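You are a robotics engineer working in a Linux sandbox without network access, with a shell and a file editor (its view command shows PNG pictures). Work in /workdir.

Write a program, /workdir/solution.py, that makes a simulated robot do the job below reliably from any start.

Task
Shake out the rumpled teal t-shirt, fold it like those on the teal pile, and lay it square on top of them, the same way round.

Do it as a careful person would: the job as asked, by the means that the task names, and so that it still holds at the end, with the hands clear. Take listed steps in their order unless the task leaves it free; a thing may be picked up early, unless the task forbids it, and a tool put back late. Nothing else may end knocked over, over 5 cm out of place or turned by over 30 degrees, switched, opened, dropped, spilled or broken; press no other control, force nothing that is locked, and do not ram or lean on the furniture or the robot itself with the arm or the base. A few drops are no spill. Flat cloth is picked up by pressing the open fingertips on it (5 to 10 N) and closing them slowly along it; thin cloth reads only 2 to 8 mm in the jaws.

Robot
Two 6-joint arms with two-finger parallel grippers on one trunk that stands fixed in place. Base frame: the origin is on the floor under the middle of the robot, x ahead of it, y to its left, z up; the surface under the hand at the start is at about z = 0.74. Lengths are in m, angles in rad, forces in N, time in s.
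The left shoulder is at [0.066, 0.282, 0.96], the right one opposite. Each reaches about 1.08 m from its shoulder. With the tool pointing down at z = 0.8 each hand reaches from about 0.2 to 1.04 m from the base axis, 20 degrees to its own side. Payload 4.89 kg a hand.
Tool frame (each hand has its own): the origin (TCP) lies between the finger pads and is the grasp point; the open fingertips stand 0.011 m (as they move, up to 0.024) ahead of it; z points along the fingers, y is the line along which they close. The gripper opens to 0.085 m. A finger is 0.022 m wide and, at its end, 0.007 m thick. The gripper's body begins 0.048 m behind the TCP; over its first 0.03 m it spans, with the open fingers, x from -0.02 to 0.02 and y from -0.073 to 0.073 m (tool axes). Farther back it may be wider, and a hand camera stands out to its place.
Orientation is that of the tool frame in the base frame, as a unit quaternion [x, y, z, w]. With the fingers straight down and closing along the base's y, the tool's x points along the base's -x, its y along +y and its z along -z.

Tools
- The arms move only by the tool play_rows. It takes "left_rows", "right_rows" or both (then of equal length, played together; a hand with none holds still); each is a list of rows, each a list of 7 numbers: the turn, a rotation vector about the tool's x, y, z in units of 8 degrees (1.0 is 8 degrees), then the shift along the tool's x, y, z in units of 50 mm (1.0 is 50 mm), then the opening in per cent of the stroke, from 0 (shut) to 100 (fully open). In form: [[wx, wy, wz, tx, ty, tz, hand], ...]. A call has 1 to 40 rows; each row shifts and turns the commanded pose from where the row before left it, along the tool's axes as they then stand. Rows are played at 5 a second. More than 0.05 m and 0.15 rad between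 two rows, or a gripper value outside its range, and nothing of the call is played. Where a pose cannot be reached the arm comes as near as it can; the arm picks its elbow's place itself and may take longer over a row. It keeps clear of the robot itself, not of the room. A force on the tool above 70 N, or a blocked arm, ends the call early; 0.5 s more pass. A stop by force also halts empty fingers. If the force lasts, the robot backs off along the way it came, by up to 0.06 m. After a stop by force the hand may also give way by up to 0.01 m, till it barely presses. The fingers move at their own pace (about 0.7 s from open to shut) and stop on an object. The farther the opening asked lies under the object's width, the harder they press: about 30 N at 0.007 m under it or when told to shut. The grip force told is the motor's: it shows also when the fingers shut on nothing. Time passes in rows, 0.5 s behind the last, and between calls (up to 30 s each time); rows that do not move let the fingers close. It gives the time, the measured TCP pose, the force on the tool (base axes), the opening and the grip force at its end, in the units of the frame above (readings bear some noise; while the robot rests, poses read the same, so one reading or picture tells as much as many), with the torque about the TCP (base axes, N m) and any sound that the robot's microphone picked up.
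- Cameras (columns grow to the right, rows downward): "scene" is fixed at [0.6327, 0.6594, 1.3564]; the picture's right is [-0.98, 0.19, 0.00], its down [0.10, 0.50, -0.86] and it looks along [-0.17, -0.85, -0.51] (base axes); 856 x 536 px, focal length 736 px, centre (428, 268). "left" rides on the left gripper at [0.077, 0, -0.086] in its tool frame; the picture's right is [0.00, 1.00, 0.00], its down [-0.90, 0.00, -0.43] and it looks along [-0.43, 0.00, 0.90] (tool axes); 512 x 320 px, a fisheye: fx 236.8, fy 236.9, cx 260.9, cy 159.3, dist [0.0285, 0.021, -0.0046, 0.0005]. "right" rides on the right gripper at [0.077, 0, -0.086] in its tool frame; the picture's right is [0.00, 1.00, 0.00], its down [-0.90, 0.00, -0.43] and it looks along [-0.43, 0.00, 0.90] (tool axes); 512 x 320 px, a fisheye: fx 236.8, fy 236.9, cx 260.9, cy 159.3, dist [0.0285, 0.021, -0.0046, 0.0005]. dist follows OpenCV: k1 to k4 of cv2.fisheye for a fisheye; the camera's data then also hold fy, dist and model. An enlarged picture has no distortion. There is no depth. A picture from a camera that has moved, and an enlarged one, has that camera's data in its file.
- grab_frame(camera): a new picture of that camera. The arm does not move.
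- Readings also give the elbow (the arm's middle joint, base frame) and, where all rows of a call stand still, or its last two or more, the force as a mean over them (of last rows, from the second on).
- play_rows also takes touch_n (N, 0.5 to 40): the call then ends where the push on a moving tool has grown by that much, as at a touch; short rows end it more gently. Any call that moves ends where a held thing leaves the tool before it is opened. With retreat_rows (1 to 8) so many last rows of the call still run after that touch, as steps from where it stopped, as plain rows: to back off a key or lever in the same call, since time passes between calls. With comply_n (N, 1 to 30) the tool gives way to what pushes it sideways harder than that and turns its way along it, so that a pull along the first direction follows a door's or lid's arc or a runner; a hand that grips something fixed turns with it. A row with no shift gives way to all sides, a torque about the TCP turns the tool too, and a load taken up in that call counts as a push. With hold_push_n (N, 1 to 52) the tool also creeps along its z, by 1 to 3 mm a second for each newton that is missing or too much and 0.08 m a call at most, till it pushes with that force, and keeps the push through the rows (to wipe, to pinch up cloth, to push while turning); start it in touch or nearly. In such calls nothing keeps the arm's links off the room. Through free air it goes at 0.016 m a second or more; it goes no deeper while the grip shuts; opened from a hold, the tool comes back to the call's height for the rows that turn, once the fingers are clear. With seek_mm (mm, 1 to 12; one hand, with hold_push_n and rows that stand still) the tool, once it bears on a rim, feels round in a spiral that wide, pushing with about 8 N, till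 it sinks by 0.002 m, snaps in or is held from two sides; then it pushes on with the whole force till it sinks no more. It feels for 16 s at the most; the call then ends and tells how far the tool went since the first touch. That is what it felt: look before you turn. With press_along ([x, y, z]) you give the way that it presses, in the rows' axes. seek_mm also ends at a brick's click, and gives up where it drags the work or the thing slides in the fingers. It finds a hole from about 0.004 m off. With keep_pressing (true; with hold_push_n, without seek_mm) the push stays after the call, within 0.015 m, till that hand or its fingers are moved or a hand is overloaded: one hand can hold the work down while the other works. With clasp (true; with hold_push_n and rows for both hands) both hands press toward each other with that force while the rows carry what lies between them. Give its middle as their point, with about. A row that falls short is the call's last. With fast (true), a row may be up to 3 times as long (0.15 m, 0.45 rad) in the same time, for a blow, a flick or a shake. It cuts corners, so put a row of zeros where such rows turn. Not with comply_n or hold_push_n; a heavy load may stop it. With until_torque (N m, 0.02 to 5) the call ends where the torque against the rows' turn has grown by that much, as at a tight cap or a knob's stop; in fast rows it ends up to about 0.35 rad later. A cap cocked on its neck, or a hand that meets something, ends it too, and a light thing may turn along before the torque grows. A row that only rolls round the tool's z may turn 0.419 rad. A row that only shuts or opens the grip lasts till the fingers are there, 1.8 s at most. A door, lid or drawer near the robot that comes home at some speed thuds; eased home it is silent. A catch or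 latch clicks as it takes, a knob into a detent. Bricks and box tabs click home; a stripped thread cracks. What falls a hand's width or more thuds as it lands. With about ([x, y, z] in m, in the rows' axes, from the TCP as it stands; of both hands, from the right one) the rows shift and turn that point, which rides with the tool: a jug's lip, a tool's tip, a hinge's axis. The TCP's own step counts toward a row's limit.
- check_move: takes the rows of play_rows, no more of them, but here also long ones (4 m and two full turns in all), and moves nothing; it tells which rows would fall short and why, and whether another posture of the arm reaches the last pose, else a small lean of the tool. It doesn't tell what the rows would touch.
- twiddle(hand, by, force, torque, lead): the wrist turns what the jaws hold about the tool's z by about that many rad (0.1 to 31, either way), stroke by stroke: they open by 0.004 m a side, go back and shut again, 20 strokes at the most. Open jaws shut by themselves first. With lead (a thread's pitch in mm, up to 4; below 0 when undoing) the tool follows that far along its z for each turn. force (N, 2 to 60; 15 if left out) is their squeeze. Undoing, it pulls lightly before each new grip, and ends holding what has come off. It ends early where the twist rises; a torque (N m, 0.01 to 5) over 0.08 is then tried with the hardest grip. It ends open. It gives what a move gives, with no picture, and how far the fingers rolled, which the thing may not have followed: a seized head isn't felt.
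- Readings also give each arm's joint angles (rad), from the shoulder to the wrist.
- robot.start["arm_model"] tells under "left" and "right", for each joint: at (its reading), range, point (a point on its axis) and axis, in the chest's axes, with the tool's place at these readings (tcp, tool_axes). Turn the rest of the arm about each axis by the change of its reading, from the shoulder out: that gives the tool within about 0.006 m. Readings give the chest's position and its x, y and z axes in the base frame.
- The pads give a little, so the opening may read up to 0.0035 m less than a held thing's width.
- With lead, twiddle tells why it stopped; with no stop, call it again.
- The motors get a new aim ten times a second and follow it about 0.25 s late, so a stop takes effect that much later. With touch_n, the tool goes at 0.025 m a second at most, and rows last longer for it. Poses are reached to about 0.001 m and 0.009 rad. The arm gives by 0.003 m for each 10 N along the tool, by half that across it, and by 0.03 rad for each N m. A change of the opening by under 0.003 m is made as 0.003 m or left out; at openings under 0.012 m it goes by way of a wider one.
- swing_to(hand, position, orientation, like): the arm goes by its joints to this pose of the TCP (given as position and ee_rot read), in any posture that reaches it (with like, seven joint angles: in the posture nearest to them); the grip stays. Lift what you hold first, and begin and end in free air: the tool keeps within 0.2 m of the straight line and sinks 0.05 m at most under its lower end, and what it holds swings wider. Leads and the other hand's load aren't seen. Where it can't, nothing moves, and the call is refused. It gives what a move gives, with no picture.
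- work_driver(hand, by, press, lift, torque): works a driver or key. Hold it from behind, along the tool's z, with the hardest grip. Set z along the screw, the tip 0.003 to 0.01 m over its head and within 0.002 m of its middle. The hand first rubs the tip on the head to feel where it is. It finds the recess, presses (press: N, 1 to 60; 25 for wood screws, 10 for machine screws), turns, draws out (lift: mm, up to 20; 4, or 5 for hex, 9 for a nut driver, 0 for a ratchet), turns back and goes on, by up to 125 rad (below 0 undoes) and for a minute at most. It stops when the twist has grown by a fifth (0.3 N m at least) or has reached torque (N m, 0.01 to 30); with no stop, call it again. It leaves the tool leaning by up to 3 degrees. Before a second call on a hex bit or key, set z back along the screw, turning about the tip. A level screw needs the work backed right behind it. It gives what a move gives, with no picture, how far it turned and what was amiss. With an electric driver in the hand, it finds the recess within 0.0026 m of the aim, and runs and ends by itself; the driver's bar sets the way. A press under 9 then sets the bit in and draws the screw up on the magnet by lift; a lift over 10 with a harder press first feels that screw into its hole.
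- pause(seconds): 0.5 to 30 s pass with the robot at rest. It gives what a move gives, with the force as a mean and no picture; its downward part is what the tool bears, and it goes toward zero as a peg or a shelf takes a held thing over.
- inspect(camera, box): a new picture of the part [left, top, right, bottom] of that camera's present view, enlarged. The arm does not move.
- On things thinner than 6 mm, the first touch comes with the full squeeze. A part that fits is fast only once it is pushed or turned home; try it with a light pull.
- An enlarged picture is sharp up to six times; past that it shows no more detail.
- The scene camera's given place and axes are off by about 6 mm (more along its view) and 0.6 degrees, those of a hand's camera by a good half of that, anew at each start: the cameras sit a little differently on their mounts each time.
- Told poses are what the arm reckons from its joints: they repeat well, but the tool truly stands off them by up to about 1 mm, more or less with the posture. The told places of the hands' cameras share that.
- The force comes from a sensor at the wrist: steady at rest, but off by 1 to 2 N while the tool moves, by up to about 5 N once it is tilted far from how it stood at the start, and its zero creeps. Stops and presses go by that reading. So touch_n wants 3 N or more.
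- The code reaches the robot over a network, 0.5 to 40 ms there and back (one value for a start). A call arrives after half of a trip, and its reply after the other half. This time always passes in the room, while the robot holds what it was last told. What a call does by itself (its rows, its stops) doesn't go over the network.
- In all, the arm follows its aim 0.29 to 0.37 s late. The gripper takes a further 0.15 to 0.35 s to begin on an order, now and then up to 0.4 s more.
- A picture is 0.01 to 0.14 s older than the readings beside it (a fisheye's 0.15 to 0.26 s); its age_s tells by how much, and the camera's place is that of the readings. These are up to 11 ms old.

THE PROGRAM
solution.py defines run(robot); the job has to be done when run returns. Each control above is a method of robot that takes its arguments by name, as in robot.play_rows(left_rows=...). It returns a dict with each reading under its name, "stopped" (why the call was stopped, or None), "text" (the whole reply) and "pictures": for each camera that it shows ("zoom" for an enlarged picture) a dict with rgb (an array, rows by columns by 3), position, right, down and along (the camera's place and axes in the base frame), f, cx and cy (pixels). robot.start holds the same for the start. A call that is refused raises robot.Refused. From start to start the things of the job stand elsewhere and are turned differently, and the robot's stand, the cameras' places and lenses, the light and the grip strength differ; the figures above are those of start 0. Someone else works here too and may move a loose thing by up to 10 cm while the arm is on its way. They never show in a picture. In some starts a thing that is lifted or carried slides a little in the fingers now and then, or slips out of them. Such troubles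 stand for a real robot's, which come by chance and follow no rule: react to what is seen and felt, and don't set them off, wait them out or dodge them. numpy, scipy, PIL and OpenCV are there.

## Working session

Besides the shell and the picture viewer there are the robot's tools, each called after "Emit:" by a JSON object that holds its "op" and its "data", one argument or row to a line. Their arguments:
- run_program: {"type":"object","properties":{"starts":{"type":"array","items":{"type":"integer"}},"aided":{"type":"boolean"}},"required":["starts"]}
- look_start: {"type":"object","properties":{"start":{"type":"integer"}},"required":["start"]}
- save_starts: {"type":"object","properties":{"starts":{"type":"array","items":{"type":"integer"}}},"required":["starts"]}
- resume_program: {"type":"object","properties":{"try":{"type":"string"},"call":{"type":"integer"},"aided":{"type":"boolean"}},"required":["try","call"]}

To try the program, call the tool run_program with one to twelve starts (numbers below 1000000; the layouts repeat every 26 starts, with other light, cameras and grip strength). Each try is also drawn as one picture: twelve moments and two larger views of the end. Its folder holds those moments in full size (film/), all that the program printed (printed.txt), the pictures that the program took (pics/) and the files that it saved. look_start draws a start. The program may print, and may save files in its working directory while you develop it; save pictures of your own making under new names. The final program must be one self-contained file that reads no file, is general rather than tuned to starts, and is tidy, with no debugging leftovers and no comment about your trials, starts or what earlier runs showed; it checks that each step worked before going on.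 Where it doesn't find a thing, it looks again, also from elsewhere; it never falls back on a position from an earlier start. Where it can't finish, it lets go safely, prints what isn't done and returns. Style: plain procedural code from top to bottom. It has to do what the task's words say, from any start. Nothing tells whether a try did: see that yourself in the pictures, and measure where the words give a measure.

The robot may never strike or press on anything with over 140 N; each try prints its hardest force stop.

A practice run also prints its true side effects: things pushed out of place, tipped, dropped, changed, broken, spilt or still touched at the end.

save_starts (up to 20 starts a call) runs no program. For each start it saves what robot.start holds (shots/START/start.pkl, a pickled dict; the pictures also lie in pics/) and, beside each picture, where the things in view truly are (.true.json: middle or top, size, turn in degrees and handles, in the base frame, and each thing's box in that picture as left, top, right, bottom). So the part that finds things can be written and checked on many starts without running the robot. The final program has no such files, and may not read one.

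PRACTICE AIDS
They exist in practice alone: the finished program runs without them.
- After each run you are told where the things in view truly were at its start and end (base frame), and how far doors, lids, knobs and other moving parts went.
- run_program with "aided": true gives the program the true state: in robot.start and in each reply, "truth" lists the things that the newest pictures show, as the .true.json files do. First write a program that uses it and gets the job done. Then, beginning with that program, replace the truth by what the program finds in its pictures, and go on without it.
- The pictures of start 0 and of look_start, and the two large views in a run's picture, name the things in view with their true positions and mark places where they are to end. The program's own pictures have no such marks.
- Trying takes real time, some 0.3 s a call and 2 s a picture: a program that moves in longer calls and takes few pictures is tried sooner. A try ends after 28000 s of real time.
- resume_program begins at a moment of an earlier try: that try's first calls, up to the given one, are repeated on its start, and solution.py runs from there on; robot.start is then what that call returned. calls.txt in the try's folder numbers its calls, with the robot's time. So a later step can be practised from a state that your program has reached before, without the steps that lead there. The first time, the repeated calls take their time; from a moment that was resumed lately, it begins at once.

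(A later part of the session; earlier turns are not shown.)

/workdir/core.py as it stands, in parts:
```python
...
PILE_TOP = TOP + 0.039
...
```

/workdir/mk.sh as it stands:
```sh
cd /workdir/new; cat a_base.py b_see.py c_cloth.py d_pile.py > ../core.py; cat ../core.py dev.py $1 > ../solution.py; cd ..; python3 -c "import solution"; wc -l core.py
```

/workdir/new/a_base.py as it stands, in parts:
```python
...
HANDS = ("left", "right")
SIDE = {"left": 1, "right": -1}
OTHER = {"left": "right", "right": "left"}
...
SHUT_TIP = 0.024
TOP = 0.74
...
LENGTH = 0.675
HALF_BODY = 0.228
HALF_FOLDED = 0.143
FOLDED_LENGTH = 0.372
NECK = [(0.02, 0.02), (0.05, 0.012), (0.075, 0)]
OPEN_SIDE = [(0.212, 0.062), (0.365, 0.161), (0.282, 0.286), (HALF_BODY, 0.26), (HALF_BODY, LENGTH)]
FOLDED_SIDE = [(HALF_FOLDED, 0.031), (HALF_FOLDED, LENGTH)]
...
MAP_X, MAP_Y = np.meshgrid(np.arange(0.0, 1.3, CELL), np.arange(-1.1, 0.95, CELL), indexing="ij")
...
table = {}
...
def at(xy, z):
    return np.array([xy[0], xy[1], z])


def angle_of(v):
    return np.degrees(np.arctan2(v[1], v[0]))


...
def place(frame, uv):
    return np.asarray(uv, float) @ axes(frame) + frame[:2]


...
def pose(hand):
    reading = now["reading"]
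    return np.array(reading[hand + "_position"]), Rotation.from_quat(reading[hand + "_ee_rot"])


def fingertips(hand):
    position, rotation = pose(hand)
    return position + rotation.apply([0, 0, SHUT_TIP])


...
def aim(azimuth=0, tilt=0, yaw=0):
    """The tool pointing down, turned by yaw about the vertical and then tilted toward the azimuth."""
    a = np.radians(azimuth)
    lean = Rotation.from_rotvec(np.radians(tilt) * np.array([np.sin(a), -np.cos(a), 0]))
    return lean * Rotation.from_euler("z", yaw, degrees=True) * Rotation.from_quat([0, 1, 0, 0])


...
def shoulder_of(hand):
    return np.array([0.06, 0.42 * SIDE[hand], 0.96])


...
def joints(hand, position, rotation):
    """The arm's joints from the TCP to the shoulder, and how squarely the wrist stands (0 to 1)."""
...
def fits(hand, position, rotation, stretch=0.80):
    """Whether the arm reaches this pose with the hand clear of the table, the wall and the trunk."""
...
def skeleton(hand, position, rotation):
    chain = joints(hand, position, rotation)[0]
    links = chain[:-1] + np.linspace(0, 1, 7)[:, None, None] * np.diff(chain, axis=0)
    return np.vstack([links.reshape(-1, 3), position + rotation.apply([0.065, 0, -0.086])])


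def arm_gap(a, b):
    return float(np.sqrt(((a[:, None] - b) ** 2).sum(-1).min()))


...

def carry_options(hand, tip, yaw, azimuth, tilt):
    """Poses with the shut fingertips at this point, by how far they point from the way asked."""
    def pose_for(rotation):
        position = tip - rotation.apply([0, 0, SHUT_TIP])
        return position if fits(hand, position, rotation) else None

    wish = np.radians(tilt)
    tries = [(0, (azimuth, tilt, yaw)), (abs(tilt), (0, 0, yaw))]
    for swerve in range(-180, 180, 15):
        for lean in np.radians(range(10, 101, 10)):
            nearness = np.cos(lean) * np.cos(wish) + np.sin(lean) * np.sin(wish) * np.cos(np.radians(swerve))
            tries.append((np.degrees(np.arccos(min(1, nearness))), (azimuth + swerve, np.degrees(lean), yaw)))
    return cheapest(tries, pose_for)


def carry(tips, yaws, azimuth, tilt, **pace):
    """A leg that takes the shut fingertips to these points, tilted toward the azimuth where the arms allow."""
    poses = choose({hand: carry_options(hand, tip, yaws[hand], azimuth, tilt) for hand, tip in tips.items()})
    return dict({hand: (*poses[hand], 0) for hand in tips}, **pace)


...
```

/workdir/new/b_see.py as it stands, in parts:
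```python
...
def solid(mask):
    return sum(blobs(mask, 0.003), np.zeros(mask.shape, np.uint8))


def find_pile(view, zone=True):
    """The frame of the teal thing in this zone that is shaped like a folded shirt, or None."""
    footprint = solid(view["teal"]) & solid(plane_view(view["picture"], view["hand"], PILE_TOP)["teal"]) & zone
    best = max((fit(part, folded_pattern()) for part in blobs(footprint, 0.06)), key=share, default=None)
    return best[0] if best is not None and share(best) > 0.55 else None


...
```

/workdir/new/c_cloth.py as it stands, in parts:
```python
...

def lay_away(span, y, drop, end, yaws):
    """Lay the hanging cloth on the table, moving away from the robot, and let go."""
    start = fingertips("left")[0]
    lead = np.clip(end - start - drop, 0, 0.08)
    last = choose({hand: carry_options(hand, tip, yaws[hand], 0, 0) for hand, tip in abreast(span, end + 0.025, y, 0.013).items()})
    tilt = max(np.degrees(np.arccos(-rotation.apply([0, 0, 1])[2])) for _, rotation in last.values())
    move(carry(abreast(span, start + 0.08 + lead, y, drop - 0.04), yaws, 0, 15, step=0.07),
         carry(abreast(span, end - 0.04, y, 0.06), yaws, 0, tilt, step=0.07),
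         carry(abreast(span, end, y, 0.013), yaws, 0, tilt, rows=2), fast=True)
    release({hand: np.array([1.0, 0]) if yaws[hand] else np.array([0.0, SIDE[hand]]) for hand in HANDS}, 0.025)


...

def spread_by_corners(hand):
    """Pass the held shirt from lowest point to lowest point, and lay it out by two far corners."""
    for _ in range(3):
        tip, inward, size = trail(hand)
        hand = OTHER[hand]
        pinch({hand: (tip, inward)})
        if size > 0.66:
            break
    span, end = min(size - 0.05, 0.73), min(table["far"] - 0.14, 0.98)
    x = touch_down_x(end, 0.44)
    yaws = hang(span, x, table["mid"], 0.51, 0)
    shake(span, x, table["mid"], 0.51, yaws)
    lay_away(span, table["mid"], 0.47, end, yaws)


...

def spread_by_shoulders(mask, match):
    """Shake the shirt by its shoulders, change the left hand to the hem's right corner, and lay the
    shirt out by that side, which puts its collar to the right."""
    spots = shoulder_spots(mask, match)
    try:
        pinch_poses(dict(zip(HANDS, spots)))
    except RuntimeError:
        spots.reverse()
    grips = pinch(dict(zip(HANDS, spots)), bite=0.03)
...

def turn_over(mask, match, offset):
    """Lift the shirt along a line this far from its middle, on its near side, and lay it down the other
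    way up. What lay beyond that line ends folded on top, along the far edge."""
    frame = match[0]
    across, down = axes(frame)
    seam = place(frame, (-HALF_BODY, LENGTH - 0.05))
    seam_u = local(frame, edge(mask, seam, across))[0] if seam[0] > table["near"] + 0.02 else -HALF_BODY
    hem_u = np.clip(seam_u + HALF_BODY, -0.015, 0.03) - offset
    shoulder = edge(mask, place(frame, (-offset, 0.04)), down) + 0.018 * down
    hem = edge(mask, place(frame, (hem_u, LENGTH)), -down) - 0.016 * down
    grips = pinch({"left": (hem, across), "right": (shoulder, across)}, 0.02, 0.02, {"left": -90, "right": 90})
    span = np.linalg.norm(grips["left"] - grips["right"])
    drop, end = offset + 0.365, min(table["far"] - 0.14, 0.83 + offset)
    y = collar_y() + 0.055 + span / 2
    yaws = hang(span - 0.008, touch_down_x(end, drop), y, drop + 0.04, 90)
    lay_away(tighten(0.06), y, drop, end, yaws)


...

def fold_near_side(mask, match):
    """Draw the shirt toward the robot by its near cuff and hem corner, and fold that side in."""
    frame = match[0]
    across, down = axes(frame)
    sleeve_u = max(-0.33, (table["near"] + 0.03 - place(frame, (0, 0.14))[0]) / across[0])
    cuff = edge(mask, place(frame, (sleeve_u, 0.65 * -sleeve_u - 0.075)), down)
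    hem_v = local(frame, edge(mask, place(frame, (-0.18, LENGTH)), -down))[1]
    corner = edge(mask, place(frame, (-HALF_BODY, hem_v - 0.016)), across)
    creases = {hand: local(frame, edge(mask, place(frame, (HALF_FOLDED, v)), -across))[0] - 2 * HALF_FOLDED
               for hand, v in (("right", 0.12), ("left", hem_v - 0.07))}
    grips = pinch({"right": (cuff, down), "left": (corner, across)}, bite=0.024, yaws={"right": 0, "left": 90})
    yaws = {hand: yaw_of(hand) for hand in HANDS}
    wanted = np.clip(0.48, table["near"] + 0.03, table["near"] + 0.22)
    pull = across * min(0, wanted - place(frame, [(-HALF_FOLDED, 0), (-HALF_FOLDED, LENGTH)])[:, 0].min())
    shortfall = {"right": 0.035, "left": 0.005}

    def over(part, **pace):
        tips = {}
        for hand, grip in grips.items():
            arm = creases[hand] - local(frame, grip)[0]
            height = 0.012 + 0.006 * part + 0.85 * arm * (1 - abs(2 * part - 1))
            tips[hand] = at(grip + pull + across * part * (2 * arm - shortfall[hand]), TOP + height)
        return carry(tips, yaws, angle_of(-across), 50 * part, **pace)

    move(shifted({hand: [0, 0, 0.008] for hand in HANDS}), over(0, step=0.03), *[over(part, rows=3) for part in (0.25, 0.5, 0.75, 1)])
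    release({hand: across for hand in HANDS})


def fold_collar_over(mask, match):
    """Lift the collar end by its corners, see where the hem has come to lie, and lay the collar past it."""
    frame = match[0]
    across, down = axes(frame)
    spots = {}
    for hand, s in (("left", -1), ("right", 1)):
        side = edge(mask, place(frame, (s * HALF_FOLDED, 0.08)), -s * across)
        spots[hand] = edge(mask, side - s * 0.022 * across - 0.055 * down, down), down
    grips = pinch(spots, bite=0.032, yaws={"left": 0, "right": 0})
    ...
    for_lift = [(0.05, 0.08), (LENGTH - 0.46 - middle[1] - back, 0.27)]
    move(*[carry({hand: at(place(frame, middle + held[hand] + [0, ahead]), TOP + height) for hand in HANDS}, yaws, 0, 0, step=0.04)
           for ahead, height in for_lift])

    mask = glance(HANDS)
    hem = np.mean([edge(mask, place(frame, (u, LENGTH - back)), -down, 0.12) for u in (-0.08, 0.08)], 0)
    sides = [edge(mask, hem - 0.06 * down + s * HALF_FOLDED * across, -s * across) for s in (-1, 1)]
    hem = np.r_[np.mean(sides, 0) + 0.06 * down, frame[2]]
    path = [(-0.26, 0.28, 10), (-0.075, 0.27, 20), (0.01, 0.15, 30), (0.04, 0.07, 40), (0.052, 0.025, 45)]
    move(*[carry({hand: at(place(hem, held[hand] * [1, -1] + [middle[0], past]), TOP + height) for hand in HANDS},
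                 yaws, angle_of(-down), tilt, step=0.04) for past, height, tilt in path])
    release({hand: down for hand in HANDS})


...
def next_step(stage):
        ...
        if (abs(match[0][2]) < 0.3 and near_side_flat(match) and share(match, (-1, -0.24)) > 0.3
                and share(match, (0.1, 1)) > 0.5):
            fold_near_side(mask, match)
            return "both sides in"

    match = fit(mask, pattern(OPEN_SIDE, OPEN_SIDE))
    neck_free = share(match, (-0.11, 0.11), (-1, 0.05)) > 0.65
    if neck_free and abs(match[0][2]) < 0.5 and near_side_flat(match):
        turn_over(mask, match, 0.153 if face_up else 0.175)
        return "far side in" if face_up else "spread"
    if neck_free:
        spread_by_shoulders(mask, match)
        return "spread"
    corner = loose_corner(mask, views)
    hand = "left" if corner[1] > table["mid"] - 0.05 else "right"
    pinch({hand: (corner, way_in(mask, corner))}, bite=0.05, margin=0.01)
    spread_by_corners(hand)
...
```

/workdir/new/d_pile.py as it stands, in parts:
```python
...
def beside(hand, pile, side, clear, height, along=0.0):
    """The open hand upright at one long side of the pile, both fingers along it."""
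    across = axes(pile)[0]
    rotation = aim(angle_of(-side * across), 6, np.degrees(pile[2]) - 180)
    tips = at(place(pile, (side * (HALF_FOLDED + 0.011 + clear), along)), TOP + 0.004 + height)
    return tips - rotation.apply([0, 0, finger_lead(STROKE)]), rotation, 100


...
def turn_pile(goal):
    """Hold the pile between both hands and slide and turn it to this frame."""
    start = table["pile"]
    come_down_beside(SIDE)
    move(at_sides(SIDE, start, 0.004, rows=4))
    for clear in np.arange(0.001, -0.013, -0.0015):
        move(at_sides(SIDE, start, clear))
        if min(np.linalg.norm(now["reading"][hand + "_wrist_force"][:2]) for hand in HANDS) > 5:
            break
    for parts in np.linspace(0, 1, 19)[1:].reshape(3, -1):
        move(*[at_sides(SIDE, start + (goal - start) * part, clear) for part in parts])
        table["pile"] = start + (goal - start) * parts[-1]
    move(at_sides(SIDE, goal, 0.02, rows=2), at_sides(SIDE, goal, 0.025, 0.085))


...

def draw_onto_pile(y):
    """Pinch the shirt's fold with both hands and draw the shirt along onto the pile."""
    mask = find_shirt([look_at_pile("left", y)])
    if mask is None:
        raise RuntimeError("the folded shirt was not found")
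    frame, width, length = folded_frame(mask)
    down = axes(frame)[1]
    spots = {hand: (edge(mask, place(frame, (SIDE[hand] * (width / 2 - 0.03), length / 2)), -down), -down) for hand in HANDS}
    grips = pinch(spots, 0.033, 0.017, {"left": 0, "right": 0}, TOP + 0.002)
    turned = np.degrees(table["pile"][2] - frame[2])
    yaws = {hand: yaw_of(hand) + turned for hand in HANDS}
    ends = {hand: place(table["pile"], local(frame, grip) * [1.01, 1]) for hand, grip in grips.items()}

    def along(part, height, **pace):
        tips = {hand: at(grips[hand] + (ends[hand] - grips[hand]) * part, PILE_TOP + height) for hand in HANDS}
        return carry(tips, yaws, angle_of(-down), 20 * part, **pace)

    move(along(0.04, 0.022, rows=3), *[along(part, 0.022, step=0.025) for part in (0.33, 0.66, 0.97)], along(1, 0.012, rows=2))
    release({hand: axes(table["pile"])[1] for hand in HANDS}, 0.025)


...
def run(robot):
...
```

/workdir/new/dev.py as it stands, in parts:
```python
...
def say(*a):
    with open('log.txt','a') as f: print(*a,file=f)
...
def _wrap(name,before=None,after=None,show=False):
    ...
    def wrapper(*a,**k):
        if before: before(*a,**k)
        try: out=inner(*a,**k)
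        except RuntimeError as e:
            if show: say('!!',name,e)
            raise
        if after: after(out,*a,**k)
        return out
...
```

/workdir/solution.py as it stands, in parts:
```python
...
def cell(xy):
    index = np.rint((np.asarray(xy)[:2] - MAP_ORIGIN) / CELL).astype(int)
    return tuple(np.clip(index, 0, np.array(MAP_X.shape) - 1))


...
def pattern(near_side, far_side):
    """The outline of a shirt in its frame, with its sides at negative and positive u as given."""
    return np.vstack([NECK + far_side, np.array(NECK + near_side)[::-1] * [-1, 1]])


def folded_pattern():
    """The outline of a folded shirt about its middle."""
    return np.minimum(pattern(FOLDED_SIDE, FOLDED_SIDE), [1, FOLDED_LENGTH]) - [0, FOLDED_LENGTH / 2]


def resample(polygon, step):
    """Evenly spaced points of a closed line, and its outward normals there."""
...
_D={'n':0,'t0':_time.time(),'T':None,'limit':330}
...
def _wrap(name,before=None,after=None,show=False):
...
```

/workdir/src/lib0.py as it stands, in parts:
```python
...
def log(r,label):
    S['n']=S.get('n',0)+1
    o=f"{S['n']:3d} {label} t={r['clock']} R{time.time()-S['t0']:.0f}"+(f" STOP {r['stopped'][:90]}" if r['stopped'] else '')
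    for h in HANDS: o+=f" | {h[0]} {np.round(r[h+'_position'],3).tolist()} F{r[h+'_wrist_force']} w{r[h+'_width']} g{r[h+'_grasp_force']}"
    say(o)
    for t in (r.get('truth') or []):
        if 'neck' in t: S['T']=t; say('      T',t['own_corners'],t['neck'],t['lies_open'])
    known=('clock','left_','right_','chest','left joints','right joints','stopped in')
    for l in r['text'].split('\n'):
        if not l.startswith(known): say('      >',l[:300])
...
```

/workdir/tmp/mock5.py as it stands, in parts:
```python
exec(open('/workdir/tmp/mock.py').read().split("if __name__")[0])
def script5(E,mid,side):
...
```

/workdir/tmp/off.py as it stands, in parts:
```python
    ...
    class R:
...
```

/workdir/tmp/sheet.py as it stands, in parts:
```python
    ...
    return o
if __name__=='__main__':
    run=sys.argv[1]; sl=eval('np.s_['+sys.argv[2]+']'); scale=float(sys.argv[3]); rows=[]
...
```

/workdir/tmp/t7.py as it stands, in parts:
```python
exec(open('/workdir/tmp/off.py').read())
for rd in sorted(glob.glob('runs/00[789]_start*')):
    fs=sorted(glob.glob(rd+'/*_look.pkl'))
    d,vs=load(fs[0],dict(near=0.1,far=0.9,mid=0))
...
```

View /workdir/tmp/m1.png

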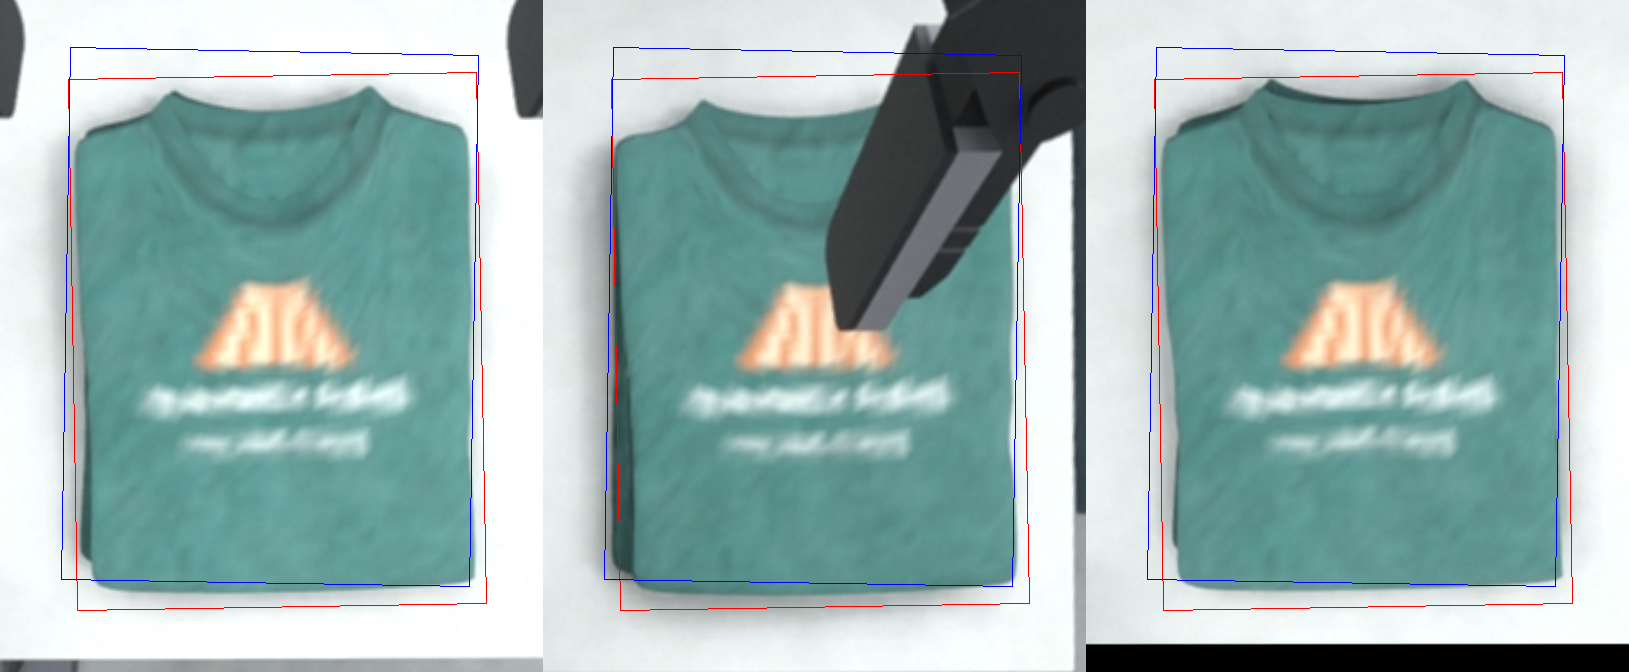

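```bash
cd /workdir && sed -i 's/^HALF_FOLDED = 0.143/HALF_FOLDED = 0.137/; s/^FOLDED_LENGTH = 0.372/FOLDED_LENGTH = 0.35/' new/a_base.py && sed -i 's/HALF_FOLDED + 0.011 + clear/HALF_FOLDED + 0.017 + clear/' new/d_pile.py && sed -i 's/0.153 if face_up/0.147 if face_up/; s/path = \[(-0.26, 0.28, 10), (-0.075, 0.27, 20), (0.01, 0.15, 30), (0.04, 0.07, 40), (0.052, 0.025, 45)\]/path = [(-0.27, 0.28, 10), (-0.1, 0.26, 20), (-0.02, 0.15, 30), (0.008, 0.07, 40), (0.02, 0.025, 45)]/' new/c_cloth.py && sh mk.sh && python3 tmp/t7.py | grep look | sed 's/np.float64//g' | awk 'NR%3==0'
cat > tmp/mock.py <<'EOF'
import sys,os,pickle
src=open('/workdir/solution.py').read(); os.makedirs('/tmp/mock',exist_ok=True); os.chdir('/tmp/mock')
exec(src); _D['mock']=True; _D['limit']=1e9
World={}
class Mock:
    class Refused(Exception): pass
    def __init__(s):
        s.p={h:np.array([0.55,0.3*SIDE[h],1.08]) for h in HANDS}; s.R={h:aim() for h in HANDS}; s.g={h:100 for h in HANDS}; s.t=0; s.start=s.reply(); s.bad=[]
    def reply(s):
        r=dict(clock=round(s.t,1),stopped=None,text='clock',pictures={h:dict(position=s.p[h]+s.R[h].apply([0.077,0,-0.086])) for h in HANDS})
        for h in HANDS: r.update({h+'_position':s.p[h].tolist(),h+'_ee_rot':s.R[h].as_quat().tolist(),h+'_width':max(0.004,s.g[h]*0.00085),h+'_grasp_force':0,h+'_wrist_force':[0,0,0]})
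        return r
    def play_rows(s,fast=False,**kw):
        n=max(len(kw.get(h+'_rows',[])) for h in HANDS); who=_who2()
        if kw.get('touch_n')==4: n=int(n*0.6)
        for i in range(n):
            for h in HANDS:
                if h+'_rows' not in kw: continue
                row=np.array(kw[h+'_rows'][i]); k=3 if fast else 1
                assert np.linalg.norm(row[3:6])*0.05<=0.05*k+1e-9 and np.linalg.norm(row[:3])*np.radians(8)<=0.15*k+1e-9 and 0<=row[6]<=100,row
                s.p[h]=s.p[h]+s.R[h].apply(row[3:6]*0.05); s.R[h]=s.R[h]*Rotation.from_rotvec(row[:3]*np.radians(8)); s.g[h]=row[6]
                ch,q=joints(h,s.p[h],s.R[h]); d=np.linalg.norm(ch[3]-shoulder_of(h))
                body=s.p[h]+s.R[h].apply([[0,0,-0.06],[0,0,-0.3],[0.04,0,-0.086]])
                rim=s.p[h]+s.R[h].apply([[0.11, 0.025, -0.065], [0.11, -0.025, -0.065], [0, 0.07, -0.05],[0, -0.07, -0.05], [-0.08, 0, -0.13]])
                why=[w for w,b in (('far',d>0.817),('near',d<0.17),('sing',q<0.2),('wall',body[:,0].max()>World['E']+0.58),('rim',rim[:,2].min()<TOP+0.004)) if b]
                if why: s.bad.append((who,h[0],why[0],np.round(s.p[h],2).tolist(),round(float(d),3),round(float(q),2)))
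            g=arm_gap(*[skeleton(h,s.p[h],s.R[h]) for h in HANDS])
            if g<0.135: s.bad.append((who,'gap',round(g,3)))
        s.t+=0.2*n+0.5; r=s.reply()
        if kw.get('touch_n')==4: r['stopped']='touch'
        return r
    def grab_frame(s,camera): return s.reply()
    def pause(s,seconds): s.t+=seconds; return s.reply()
def _who2():
    f=sys._getframe(2); names=[]
    while f and len(names)<2:
        if f.f_code.co_name not in ('move','wrapper','call'): names.append(f.f_code.co_name)
        f=f.f_back
    return '<'.join(names)
def plane_view(picture,hand,z=0):
    E,mid=World['E'],World['mid']; teal=np.zeros(MAP_X.shape,np.uint8)
    pile=table['pile'] if table.get('pile') is not None else np.r_[E+0.251,mid-0.565,np.pi/2]
    polys=[place(pile,folded_pattern())]+([World['poly']] if World['poly'] is not None else [])
    for poly in polys: cv2.fillPoly(teal,[np.int32([cell(p)[::-1] for p in poly])],1)
    rgb=np.ones(MAP_X.shape+(3,),np.float32); rgb[MAP_X<E]=0.4; rgb[MAP_Y>mid+0.42]=(0.7,0.5,0.3); rgb[teal>0]=(0.2,0.4,0.35)
    orange=np.zeros(MAP_X.shape,bool)
    for c in [pile[:2]]+([np.mean(World['poly'],0)] if World['up'] else []):
        k=np.hypot(MAP_X-c[0],MAP_Y-c[1])<0.035; rgb[k]=(0.9,0.6,0.4); teal[k]=0; orange|=k
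    return dict(picture=picture,hand=hand,seen=np.ones(MAP_X.shape,bool),rgb=rgb,teal=teal>0,pale=teal==0,orange=orange,weight=np.ones(MAP_X.shape,np.float32))
def put(poly,up=False): World.update(poly=None if poly is None else np.array(poly),up=up)
OPEN=pattern(OPEN_SIDE,OPEN_SIDE)
def after_corners(out,hand):
    side=World['side']; x1=fingertips('left')[0]; mid=World['mid']
    A=np.array([0.228,0.66])*[-side,1]; C=np.array([0.365,0.161])*[side,1]
    d=(A-C)*side; f=np.r_[0,0,np.pi/2-np.arctan2(d[1],d[0])]; f[:2]=np.array([x1,mid])-place(f,(A+C)/2)
    q=place(f,resample(OPEN,0.01)[0]); put(q[q[:,0]<x1+0.01]); World['st']='diag'
def before_glance(hands):
    if len(hands)==1:
        g=fingertips(OTHER[hands[0]])
        if World['st']=='sh':
            hx=max(World['E']+0.07,0.36); y=g[1]+0.36
            put([[hx,y-0.22],[hx,y+0.22],[hx+0.3,y+0.2],[g[0],g[1]]])
        else:
            s=-SIDE[hands[0]]; put([[g[0],g[1]-0.48*s],[g[0]+0.1,g[1]-0.2*s],[g[0],g[1]],[g[0]-0.1,g[1]-0.2*s]])
def after_lay(out,span,y,drop,end,yaws):
    World['lay']=(y+span/2,y-span/2,end)
def after_sh(out,*a):
    yl,yr,end=World['lay']; World['st']='flat'; put(place(np.r_[end-0.2,yl-0.655,0],OPEN),World['side']>0)
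def after_turn(out,mask,match,offset):
    yl,yr,end=World['lay']; f=np.r_[end+0.005-offset,yl-0.66,0]
    put(place(f,pattern(OPEN_SIDE,[(offset-0.01,0.031),(offset-0.01,LENGTH)])),not World['up'])
def after_side(out,mask,match):
    f=match[0].copy(); f[0]=min(f[0],np.clip(0.48,table['near']+0.03,table['near']+0.22)+HALF_FOLDED); World['f']=f
    put(place(f,pattern(FOLDED_SIDE,FOLDED_SIDE)))
def after_collar(out,mask,match):
    g=(fingertips('left')+fingertips('right'))/2; World['f']=f=np.r_[g[0],g[1]+0.02-FOLDED_LENGTH/2,np.pi]; put(place(f,folded_pattern()),True)
_wrap('spread_by_corners',after=after_corners); _wrap('glance',before=before_glance); _wrap('lay_away',after=after_lay)
_wrap('spread_by_shoulders',before=lambda *a:World.update(st='sh'),after=after_sh); _wrap('turn_over',after=after_turn)
_wrap('fold_near_side',after=after_side); _wrap('fold_collar_over',after=after_collar); _wrap('draw_onto_pile',after=lambda *a:put(None))
def trial(E,mid,side):
    table.clear(); World.update(E=E,mid=mid,side=side,st='heap'); c=np.array([E+0.25,mid-0.06]); put(c+[[-.1,-.1],[.1,-.1],[.12,.1],[-.13,.12]])
    if os.path.exists('log.txt'): os.remove('log.txt')
    m=Mock(); run(m); log=open('log.txt').read(); os.rename('log.txt',f'log_{E}_{mid}_{side}.txt')
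    print(E,mid,side,'t',round(m.t),'calls',_D['n'],' '.join(l.split()[1][:11] for l in log.split('\n') if l.startswith('==')))
    for l in sorted(set(l for l in log.split('\n') if l.startswith('!!'))): print('    ',l)
    seen={}
    for b in m.bad: seen.setdefault(b[:3] if b[1]!='gap' else b[:2],[]).append(b)
    for k,v in seen.items(): print('    ',len(v),min(v,key=lambda b:b[2]) if k[1]=='gap' else v[len(v)//2])
ALL=[(0.44,0.12),(0.44,-0.17),(0.54,0.03),(0.49,0.19),(0.29,-0.02),(0.19,0.17),(0.44,-0.02),(0.44,0.03),(0.49,-0.02),(0.49,0.08),(0.39,-0.02),(0.39,0.03),(0.39,0.08),(0.34,0.03),(0.34,0.08),(0.29,0.08)]
if __name__=='__main__':
    for E,mid in eval('ALL['+(sys.argv[1] if len(sys.argv)>1 else ':6')+']'):
        for side in (1,-1): trial(E,mid,side)
EOF
time python3 tmp/mock.py
```

```text
1017 core.py
      018_look.pkl [([0.7818, 0.0301], (-104.1), 0.34), ([0.7805, -0.5332], (90.1), 0.81)]
      036_look.pkl [([0.8166, -0.2647], (94.0), 0.38), ([0.675, -0.7243], (90.6), 0.82)]
      018_look.pkl [([0.7324, 0.1441], (163.1), 0.46), ([0.6752, -0.438], (90.0), 0.9)]
      034_look.pkl [([0.6593, 0.2668], (170.3), 0.42), ([0.4259, -0.3786], (90.1), 0.85)]
      022_look.pkl [([0.7029, -0.1351], (84.1), 0.34), ([0.5339, -0.5786], (90.8), 0.84)]
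      024_look.pkl [([0.8259, -0.2635], (-118.6), 0.47), ([0.6786, -0.7207], (90.6), 0.8)]
      044_look.pkl [([0.7266, -0.3675], (91.0), 0.8)]
      016_look.pkl [([0.6926, 0.0919], (-7.6), 0.34), ([0.6152, -0.4748], (90.8), 0.85)]
      036_look.pkl [([0.6049, -0.1695], (-5.0), 0.42), ([0.5388, -0.5792], (90.6), 0.85)]
      071_look.pkl [([0.4063, 0.0861], (-178.8), 0.64), ([0.5346, -0.5795], (90.6), 0.86)]
      030_look.pkl [([0.7392, 0.1943], (172.6), 0.32), ([0.7869, -0.5329], (89.8), 0.81)]
      052_look.pkl [([0.6186, -0.3029], (0.9), 0.44), ([0.6827, -0.7229], (90.5), 0.81)]
      022_look.pkl [([0.7506, 0.1227], (-105.2), 0.28), ([0.7254, -0.3712], (91.0), 0.81)]
      064_look.pkl [([0.6623, 0.0366], (-87.4), 0.59), ([0.7275, -0.3677], (91.0), 0.81)]
      036_look.pkl [([0.6046, 0.2835], (-175.5), 0.43), ([0.6766, -0.437], (90.0), 0.89)]
      065_look.pkl [([0.5749, 0.3184], (-175.1), 0.65), ([0.6786, -0.438], (89.9), 0.9)]
Not done: the shirt is not folded: a place is out of reach
0.44 0.12 1 t 449 calls 268 spread_by_c spread_by_s turn_over fold_near_s fold_collar spread_by_c spread_by_s turn_over fold_near_s fold_collar spread_by_c spread_by_s turn_over fold_near_s fold_collar spread_by_c spread_by_s turn_over fold_near_s fold_collar spread_by_c spread_by_s turn_over fold_near_s
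     !! next_step a place is out of reach
     10 ('release<fold_near_side', 'r', 'far', [0.7, -0.08, 0.85], 0.827, 0.98)
     4 ('trail<spread_by_corners', 'gap', 0.129)
     4 ('let_go<run', 'r', 'far', [0.7, -0.08, 0.9], 0.836, 0.98)
Not done: the shirt is not folded: a place is out of reach
0.44 0.12 -1 t 428 calls 264 spread_by_c spread_by_s turn_over turn_over fold_near_s fold_collar spread_by_c spread_by_s turn_over turn_over fold_near_s fold_collar spread_by_c spread_by_s turn_over turn_over fold_near_s fold_collar spread_by_c spread_by_s turn_over turn_over fold_near_s fold_collar
     !! next_step a place is out of reach
     8 ('release<fold_near_side', 'r', 'far', [0.69, -0.08, 0.82], 0.817, 0.98)
     3 ('trail<spread_by_corners', 'gap', 0.129)
0.44 -0.17 1 t 185 calls 129 spread_by_c spread_by_s turn_over fold_near_s fold_collar bring_pile draw_onto_p return_pile
     2 ('release<draw_onto_pile', 'l', 'far', [0.5, -0.42, 0.89], 0.835, 0.99)
     1 ('look_at_pile<return_pile', 'l', 'far', [0.6, -0.23, 1.32], 0.833, 0.89)
0.44 -0.17 -1 t 199 calls 139 spread_by_c spread_by_s turn_over turn_over fold_near_s fold_collar bring_pile draw_onto_p return_pile
     3 ('release<draw_onto_pile', 'l', 'far', [0.5, -0.42, 0.86], 0.829, 0.99)
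     1 ('look_at_pile<return_pile', 'l', 'far', [0.6, -0.23, 1.32], 0.833, 0.89)
Not done: the shirt is not folded: a place is out of reach
0.54 0.03 1 t 448 calls 268 spread_by_c spread_by_s turn_over fold_near_s fold_collar spread_by_c spread_by_s turn_over fold_near_s fold_collar spread_by_c spread_by_s turn_over fold_near_s fold_collar spread_by_c spread_by_s turn_over fold_near_s fold_collar spread_by_c spread_by_s turn_over fold_near_s
     !! next_step a place is out of reach
     28 ('trail<spread_by_corners', 'l', 'far', [0.59, -0.22, 1.12], 0.825, 1.0)
     4 ('trail<spread_by_corners', 'gap', 0.117)
     1 ('let_go<run', 'r', 'far', [0.72, -0.21, 0.9], 0.818, 1.0)
Not done: the shirt is not folded: a place is out of reach
0.54 0.03 -1 t 427 calls 264 spread_by_c spread_by_s turn_over turn_over fold_near_s fold_collar spread_by_c spread_by_s turn_over turn_over fold_near_s fold_collar spread_by_c spread_by_s turn_over turn_over fold_near_s fold_collar spread_by_c spread_by_s turn_over turn_over fold_near_s fold_collar
     !! next_step a place is out of reach
     21 ('trail<spread_by_corners', 'l', 'far', [0.59, -0.22, 1.16], 0.845, 1.0)
     3 ('trail<spread_by_corners', 'gap', 0.117)
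Not done: the shirt is not folded: a place is out of reach
0.49 0.19 1 t 447 calls 268 spread_by_c spread_by_s turn_over fold_near_s fold_collar spread_by_c spread_by_s turn_over fold_near_s fold_collar spread_by_c spread_by_s turn_over fold_near_s fold_collar spread_by_c spread_by_s turn_over fold_near_s fold_collar spread_by_c spread_by_s turn_over fold_near_s
     !! next_step a place is out of reach
     15 ('release<fold_near_side', 'r', 'far', [0.72, -0.02, 0.82], 0.826, 0.98)
     8 ('trail<spread_by_corners', 'gap', 0.093)
     5 ('let_go<run', 'r', 'far', [0.72, -0.02, 0.91], 0.846, 0.98)
Not done: the shirt is not folded: a place is out of reach
0.49 0.19 -1 t 428 calls 264 spread_by_c spread_by_s turn_over turn_over fold_near_s fold_collar spread_by_c spread_by_s turn_over turn_over fold_near_s fold_collar spread_by_c spread_by_s turn_over turn_over fold_near_s fold_collar spread_by_c spread_by_s turn_over turn_over fold_near_s fold_collar
     !! next_step a place is out of reach
     8 ('release<fold_near_side', 'r', 'far', [0.72, -0.02, 0.82], 0.825, 0.98)
     6 ('trail<spread_by_corners', 'gap', 0.093)
0.29 -0.02 1 t 181 calls 129 spread_by_c spread_by_s turn_over fold_near_s fold_collar bring_pile draw_onto_p return_pile
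     3 ('release<fold_near_side', 'r', 'wall', [0.69, -0.22, 0.82], 0.733, 1.0)
     1 ('release<draw_onto_pile', 'l', 'far', [0.5, -0.38, 0.89], 0.825, 0.94)
0.29 -0.02 -1 t 196 calls 139 spread_by_c spread_by_s turn_over turn_over fold_near_s fold_collar bring_pile draw_onto_p return_pile
     3 ('release<fold_near_side', 'r', 'wall', [0.69, -0.22, 0.82], 0.733, 1.0)
     1 ('release<draw_onto_pile', 'l', 'far', [0.5, -0.38, 0.89], 0.827, 0.94)
Not done: the shirt is not folded: a place is out of reach
0.19 0.17 1 t 433 calls 268 spread_by_c spread_by_s turn_over fold_near_s fold_collar spread_by_c spread_by_s turn_over fold_near_s fold_collar spread_by_c spread_by_s turn_over fold_near_s fold_collar spread_by_c spread_by_s turn_over fold_near_s fold_collar spread_by_c spread_by_s turn_over fold_near_s
     !! next_step a place is out of reach
     5 ('release<fold_near_side', 'r', 'wall', [0.62, -0.03, 0.86], 0.707, 0.98)
     3 ('let_go<run', 'r', 'wall', [0.62, -0.03, 0.88], 0.713, 0.98)
Not done: the shirt is not folded: a place is out of reach
0.19 0.17 -1 t 413 calls 264 spread_by_c spread_by_s turn_over turn_over fold_near_s fold_collar spread_by_c spread_by_s turn_over turn_over fold_near_s fold_collar spread_by_c spread_by_s turn_over turn_over fold_near_s fold_collar spread_by_c spread_by_s turn_over turn_over fold_near_s fold_collar
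     !! next_step a place is out of reach
     4 ('release<fold_near_side', 'r', 'wall', [0.62, -0.03, 0.86], 0.706, 0.99)
real	2m4.567s
user	2m3.326s
sys	0m1.656s
```

```bash
cd /workdir && python3 - <<'EOF'
p='new/dev.py'; s=open(p).read()
s=s.replace("if show: say('!!',name,e)","if show: say('!!',name,e,[(f.name,f.lineno) for f in _tb.extract_tb(e.__traceback__) if f.name not in ('wrapper','next_step','choose')])")
open(p,'w').write(s)
p='new/b_see.py'; s=open(p).read()
s=s.replace('''    footprint = solid(view["teal"]) & solid(plane_view(view["picture"], view["hand"], PILE_TOP)["teal"]) & zone
''','''    above = plane_view(view["picture"], view["hand"], PILE_TOP - 0.01)
    footprint = solid(view["teal"]) & solid(above["teal"]) & zone
''')
open(p,'w').write(s)
EOF
sh mk.sh; sed -i "s/_D\['limit'\]=1e9/_D['limit']=215/" tmp/mock.py; python3 tmp/mock.py 0:1 | cut -c1-250; grep -A22 "fold_near_side 7" /tmp/mock/log_0.44_0.12_1.txt | cut -c1-180 | head -40; grep -n "fold_collar_over" -A30 /tmp/mock/log_0.44_0.12_1.txt | cut -c1-170 | head -24
```

```text
1018 core.py
0.44 0.12 1 t 216 calls 132 spread_by_c spread_by_s turn_over fold_near_s fold_collar spread_by_c spread_by_s turn_over fold_near_s fold_collar spread_by_c spread_by_s
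     !! next_step a place is out of reach [('fold_collar_over', 810), ('carry', 201)]
     4 ('release<fold_near_side', 'r', 'far', [0.69, -0.08, 0.82], 0.818, 0.98)
     2 ('trail<spread_by_corners', 'gap', 0.129)
0.44 0.12 -1 t 218 calls 137 spread_by_c spread_by_s turn_over turn_over fold_near_s fold_collar spread_by_c spread_by_s turn_over turn_over fold_near_s fold_collar spread_by_c
     !! next_step a place is out of reach [('fold_collar_over', 810), ('carry', 201)]
     4 ('release<fold_near_side', 'r', 'far', [0.69, -0.08, 0.82], 0.817, 0.98)
     2 ('trail<spread_by_corners', 'gap', 0.129)
103:== fold_collar_over 57 []
104-   pinch {'left': ([0.501, -0.216], 90), 'right': ([0.734, -0.215], 90)}
105: 58 pinch<fold_collar_over[6] t=90.1 R3 | l [0.501, -0.207, 0.831] F[0, 0, 0] w0.04699999999999999 | r [0.737, -0.207, 0.832] F[0, 0, 0] w0.04699999999999999
106: 59 pinch<fold_collar_over[10] t=92.6 R3 | l [0.501, -0.188, 0.765] F[0, 0, 0] w0.004 | r [0.738, -0.188, 0.766] F[0, 0, 0] w0.004
107-   yaws [0, 0]
108: 60 fold_collar_over<next_step[8] t=94.7 R3 | l [0.499, -0.137, 1.034] F[0, 0, 0] w0.004 | r [0.74, -0.137, 1.034] F[0, 0, 0] w0.004
109- 61 take_views<glance[0] t=94.7 R3 | l [0.499, -0.137, 1.034] F[0, 0, 0] w0.004 | r [0.74, -0.137, 1.034] F[0, 0, 0] w0.004
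110- 62 take_views<glance[0] t=94.7 R3 | l [0.499, -0.137, 1.034] F[0, 0, 0] w0.004 | r [0.74, -0.137, 1.034] F[0, 0, 0] w0.004
111:!! next_step a place is out of reach [('fold_collar_over', 810), ('carry', 201)]
112-== spread_by_corners 62 ['left']
113- 63 trail<spread_by_corners[4] t=96.0 R3 | l [0.499, -0.137, 1.16] F[0, 0, 0] w0.004 | r [0.74, -0.137, 1.034] F[0, 0, 0] w0.08499999999999999
114- 64 trail<spread_by_corners[13] t=99.1 R3 | l [0.595, -0.07, 1.582] F[0, 0, 0] w0.004 | r [0.45, -0.434, 1.15] F[0, 0, 0] w0.08499999999999999
115- 65 trail<spread_by_corners[13] t=102.2 R3 | l [0.595, 0.499, 1.028] F[0, 0, 0] w0.004 | r [0.6, -0.184, 1.32] F[0, 0, 0] w0.08499999999999999
116- 66 take_views<glance[0] t=102.2 R3 | l [0.595, 0.499, 1.028] F[0, 0, 0] w0.004 | r [0.6, -0.184, 1.32] F[0, 0, 0] w0.08499999999999999
117-   trail (array([0.6075, 0.025 ]), array([0.0788869 , 0.99688357]), np.float64(0.6667566312530783))
118-   pinch {'right': ([0.608, 0.025], 85)}
119- 67 pinch<spread_by_corners[4] t=103.5 R3 | l [0.595, 0.499, 1.028] F[0, 0, 0] w0.004 | r [0.608, 0.035, 0.831] F[0, 0, 0] w0.049999999999999996
120- 68 pinch<spread_by_corners[10] t=106.0 R3 | l [0.595, 0.499, 1.028] F[0, 0, 0] w0.004 | r [0.61, 0.055, 0.765] F[0, 0, 0] w0.004
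121-   yaws [8, -5]
122- 69 hang<spread_by_corners[9] t=108.3 R3 | l [0.414, 0.425, 1.273] F[0, 0, 0] w0.004 | r [0.414, -0.192, 1.273] F[0, 0, 0] w0.004
123- 70 shake<spread_by_corners[11] t=111.0 R4 | l [0.414, 0.425, 1.273] F[0, 0, 0] w0.004 | r [0.414, -0.192, 1.273] F[0, 0, 0] w0.004
124- 71 lay_away<spread_by_corners[13] t=114.1 R4 | l [0.972, 0.425, 0.776] F[0, 0, 0] w0.004 | r [0.972, -0.192, 0.776] F[0, 0, 0] w0.004
125- 72 release<lay_away[7] t=116.0 R4 | l [0.972, 0.46, 0.856] F[0, 0, 0] w0.0255 | r [0.972, -0.227, 0.856] F[0, 0, 0] w0.0255
126--> spread
```

```bash
cd /workdir && python3 - <<'EOF'
p='tmp/mock.py'; s=open(p).read()
s=s.replace("def before_glance(hands):\n","def before_glance(hands):\n    if World['st']=='collar':\n        f=World['f']; f[1]=min(f[1],fingertips('left')[1]+0.46-LENGTH); put(place(f,pattern(FOLDED_SIDE,FOLDED_SIDE))); World['st']='x'\n")
s=s.replace("_wrap('fold_collar_over',after","_wrap('fold_collar_over',before=lambda *a:World.update(st='collar'),after")
s=s.replace("s.bad.append((who,h[0],why[0]","s.bad.append((who+str(_D['n']+1),h[0],why[0]").replace("s.bad.append((who,'gap'","s.bad.append((who+str(_D['n']+1),'gap'")
open(p,'w').write(s)
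p='new/a_base.py'; s=open(p).read()
old=s[s.index('def carry_options('):s.index('    wish = np.radians(tilt)')]
new='''def carry_options(hand, tip, yaw, azimuth, tilt, spare=0):
    """Poses with the shut fingertips at this point and room to shift on by `spare`, by how far they
    point from the way asked."""
    def pose_for(rotation):
        position = tip - rotation.apply([0, 0, SHUT_TIP])
        return position if fits(hand, position, rotation) and fits(hand, position + spare, rotation, 0.815) else None

'''
s=s.replace(old,new)
s=s.replace('def carry(tips, yaws, azimuth, tilt, **pace):','def carry(tips, yaws, azimuth, tilt, spare=0, **pace):').replace('yaws[hand], azimuth, tilt) for hand, tip in tips.items()})','yaws[hand], azimuth, tilt, spare) for hand, tip in tips.items()})')
open(p,'w').write(s)
p='new/c_cloth.py'; s=open(p).read()
s=s.replace("return carry(tips, yaws, angle_of(-across), 50 * part, **pace)","return carry(tips, yaws, angle_of(-across), 50 * part, at(0.04 * across, 0.07) * part, **pace)")
s=s.replace("yaws, angle_of(-down), tilt, step=0.04) for past","yaws, angle_of(-down), tilt, at(0.03 * down, 0), step=0.04) for past")
open(p,'w').write(s)
p='new/d_pile.py'; s=open(p).read()
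s=s.replace("return carry(tips, yaws, angle_of(-down), 20 * part, **pace)","return carry(tips, yaws, angle_of(-down), 20 * part, at(0.035 * down, 0.07), **pace)")
open(p,'w').write(s)
EOF
sh mk.sh; (python3 tmp/mock.py 0:3 > tmp/o1.txt & python3 tmp/mock.py 3:6 > tmp/o2.txt; wait); cat tmp/o1.txt tmp/o2.txt | cut -c1-250
```

```text
1019 core.py
0.44 0.12 1 t 179 calls 129 
     2 ('release<fold_collar_over64', 'r', 'far', [0.73, 0.37, 0.87], 0.824, 0.99)
0.44 0.12 -1 t 193 calls 139 spread_by_c spread_by_c spread_by_s spread_by_s turn_over turn_over turn_over turn_over fold_near_s fold_near_s fold_collar fold_collar bring_pile bring_pile draw_onto_p draw_onto_p return_pile return_pile
     2 ('release<fold_collar_over74', 'r', 'far', [0.73, 0.37, 0.87], 0.824, 0.99)
0.44 -0.17 1 t 185 calls 129 spread_by_c spread_by_c spread_by_s spread_by_s turn_over turn_over fold_near_s fold_near_s fold_collar fold_collar bring_pile bring_pile draw_onto_p draw_onto_p return_pile return_pile
     1 ('look_at_pile<return_pile128', 'l', 'far', [0.6, -0.23, 1.32], 0.833, 0.89)
0.44 -0.17 -1 t 199 calls 139 spread_by_c spread_by_c spread_by_s spread_by_s turn_over turn_over turn_over turn_over fold_near_s fold_near_s fold_collar fold_collar bring_pile draw_onto_p bring_pile draw_onto_p return_pile return_pile
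     1 ('look_at_pile<return_pile138', 'l', 'far', [0.6, -0.23, 1.32], 0.833, 0.89)
0.54 0.03 1 t 179 calls 129 spread_by_c spread_by_c spread_by_s spread_by_s turn_over turn_over fold_near_s fold_near_s fold_collar fold_collar bring_pile draw_onto_p bring_pile draw_onto_p return_pile return_pile
     1 ('come_down_beside<turn_pile77', 'l', 'far', [0.83, -0.13, 0.84], 0.827, 1.0)
     1 ('come_down_beside<turn_pile78', 'l', 'far', [0.83, -0.13, 0.8], 0.823, 1.0)
     11 ('come_down_beside<turn_pile79', 'l', 'far', [0.83, -0.13, 0.78], 0.821, 1.0)
     4 ('turn_pile<bring_pile80', 'l', 'far', [0.83, -0.15, 0.75], 0.831, 1.0)
     1 ('turn_pile<bring_pile81', 'l', 'far', [0.83, -0.16, 0.75], 0.837, 1.0)
     1 ('turn_pile<bring_pile82', 'l', 'far', [0.83, -0.16, 0.75], 0.838, 1.0)
     1 ('turn_pile<bring_pile83', 'l', 'far', [0.83, -0.16, 0.75], 0.838, 1.0)
     1 ('turn_pile<bring_pile84', 'l', 'far', [0.83, -0.16, 0.75], 0.839, 1.0)
     1 ('turn_pile<bring_pile85', 'l', 'far', [0.83, -0.17, 0.75], 0.84, 1.0)
     1 ('turn_pile<bring_pile86', 'l', 'far', [0.83, -0.17, 0.75], 0.841, 1.0)
     1 ('turn_pile<bring_pile87', 'l', 'far', [0.83, -0.17, 0.75], 0.842, 1.0)
     1 ('turn_pile<bring_pile88', 'l', 'far', [0.83, -0.17, 0.75], 0.843, 1.0)
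     1 ('turn_pile<bring_pile89', 'l', 'far', [0.83, -0.17, 0.75], 0.844, 1.0)
     1 ('turn_pile<bring_pile90', 'l', 'far', [0.83, -0.17, 0.75], 0.845, 1.0)
     1 ('turn_pile<bring_pile91', 'l', 'far', [0.81, -0.17, 0.75], 0.826, 1.0)
     1 ('turn_pile<bring_pile94', 'gap', 0.134)
     1 ('come_down_beside<turn_pile103', 'gap', 0.125)
0.54 0.03 -1 t 194 calls 139 spread_by_c spread_by_c spread_by_s spread_by_s turn_over turn_over turn_over turn_over fold_near_s fold_near_s fold_collar fold_collar bring_pile draw_onto_p bring_pile draw_onto_p return_pile return_pile
     1 ('come_down_beside<turn_pile87', 'l', 'far', [0.83, -0.13, 0.84], 0.827, 1.0)
     1 ('come_down_beside<turn_pile88', 'l', 'far', [0.83, -0.13, 0.8], 0.823, 1.0)
     11 ('come_down_beside<turn_pile89', 'l', 'far', [0.83, -0.13, 0.78], 0.821, 1.0)
     4 ('turn_pile<bring_pile90', 'l', 'far', [0.83, -0.15, 0.75], 0.831, 1.0)
     1 ('turn_pile<bring_pile91', 'l', 'far', [0.83, -0.16, 0.75], 0.837, 1.0)
     1 ('turn_pile<bring_pile92', 'l', 'far', [0.83, -0.16, 0.75], 0.838, 1.0)
     1 ('turn_pile<bring_pile93', 'l', 'far', [0.83, -0.16, 0.75], 0.838, 1.0)
     1 ('turn_pile<bring_pile94', 'l', 'far', [0.83, -0.16, 0.75], 0.839, 1.0)
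     1 ('turn_pile<bring_pile95', 'l', 'far', [0.83, -0.17, 0.75], 0.84, 1.0)
     1 ('turn_pile<bring_pile96', 'l', 'far', [0.83, -0.17, 0.75], 0.841, 1.0)
     1 ('turn_pile<bring_pile97', 'l', 'far', [0.83, -0.17, 0.75], 0.842, 1.0)
     1 ('turn_pile<bring_pile98', 'l', 'far', [0.83, -0.17, 0.75], 0.843, 1.0)
     1 ('turn_pile<bring_pile99', 'l', 'far', [0.83, -0.17, 0.75], 0.844, 1.0)
     1 ('turn_pile<bring_pile100', 'l', 'far', [0.83, -0.17, 0.75], 0.845, 1.0)
     1 ('turn_pile<bring_pile101', 'l', 'far', [0.81, -0.17, 0.75], 0.826, 1.0)
     1 ('turn_pile<bring_pile104', 'gap', 0.134)
     1 ('come_down_beside<turn_pile113', 'gap', 0.125)
0.49 0.19 1 t 177 calls 129 spread_by_c spread_by_c spread_by_s spread_by_s turn_over turn_over fold_near_s fold_near_s fold_collar fold_collar bring_pile bring_pile draw_onto_p draw_onto_p return_pile return_pile
0.49 0.19 -1 t 192 calls 139 
0.29 -0.02 1 t 181 calls 129 
0.29 -0.02 -1 t 196 calls 139 
0.19 0.17 1 t 176 calls 129 
     1 ('release<fold_collar_over64', 'r', 'far', [0.66, 0.43, 0.87], 0.822, 0.99)
0.19 0.17 -1 t 190 calls 139 
     1 ('release<fold_collar_over74', 'r', 'far', [0.66, 0.43, 0.87], 0.822, 0.99)
```

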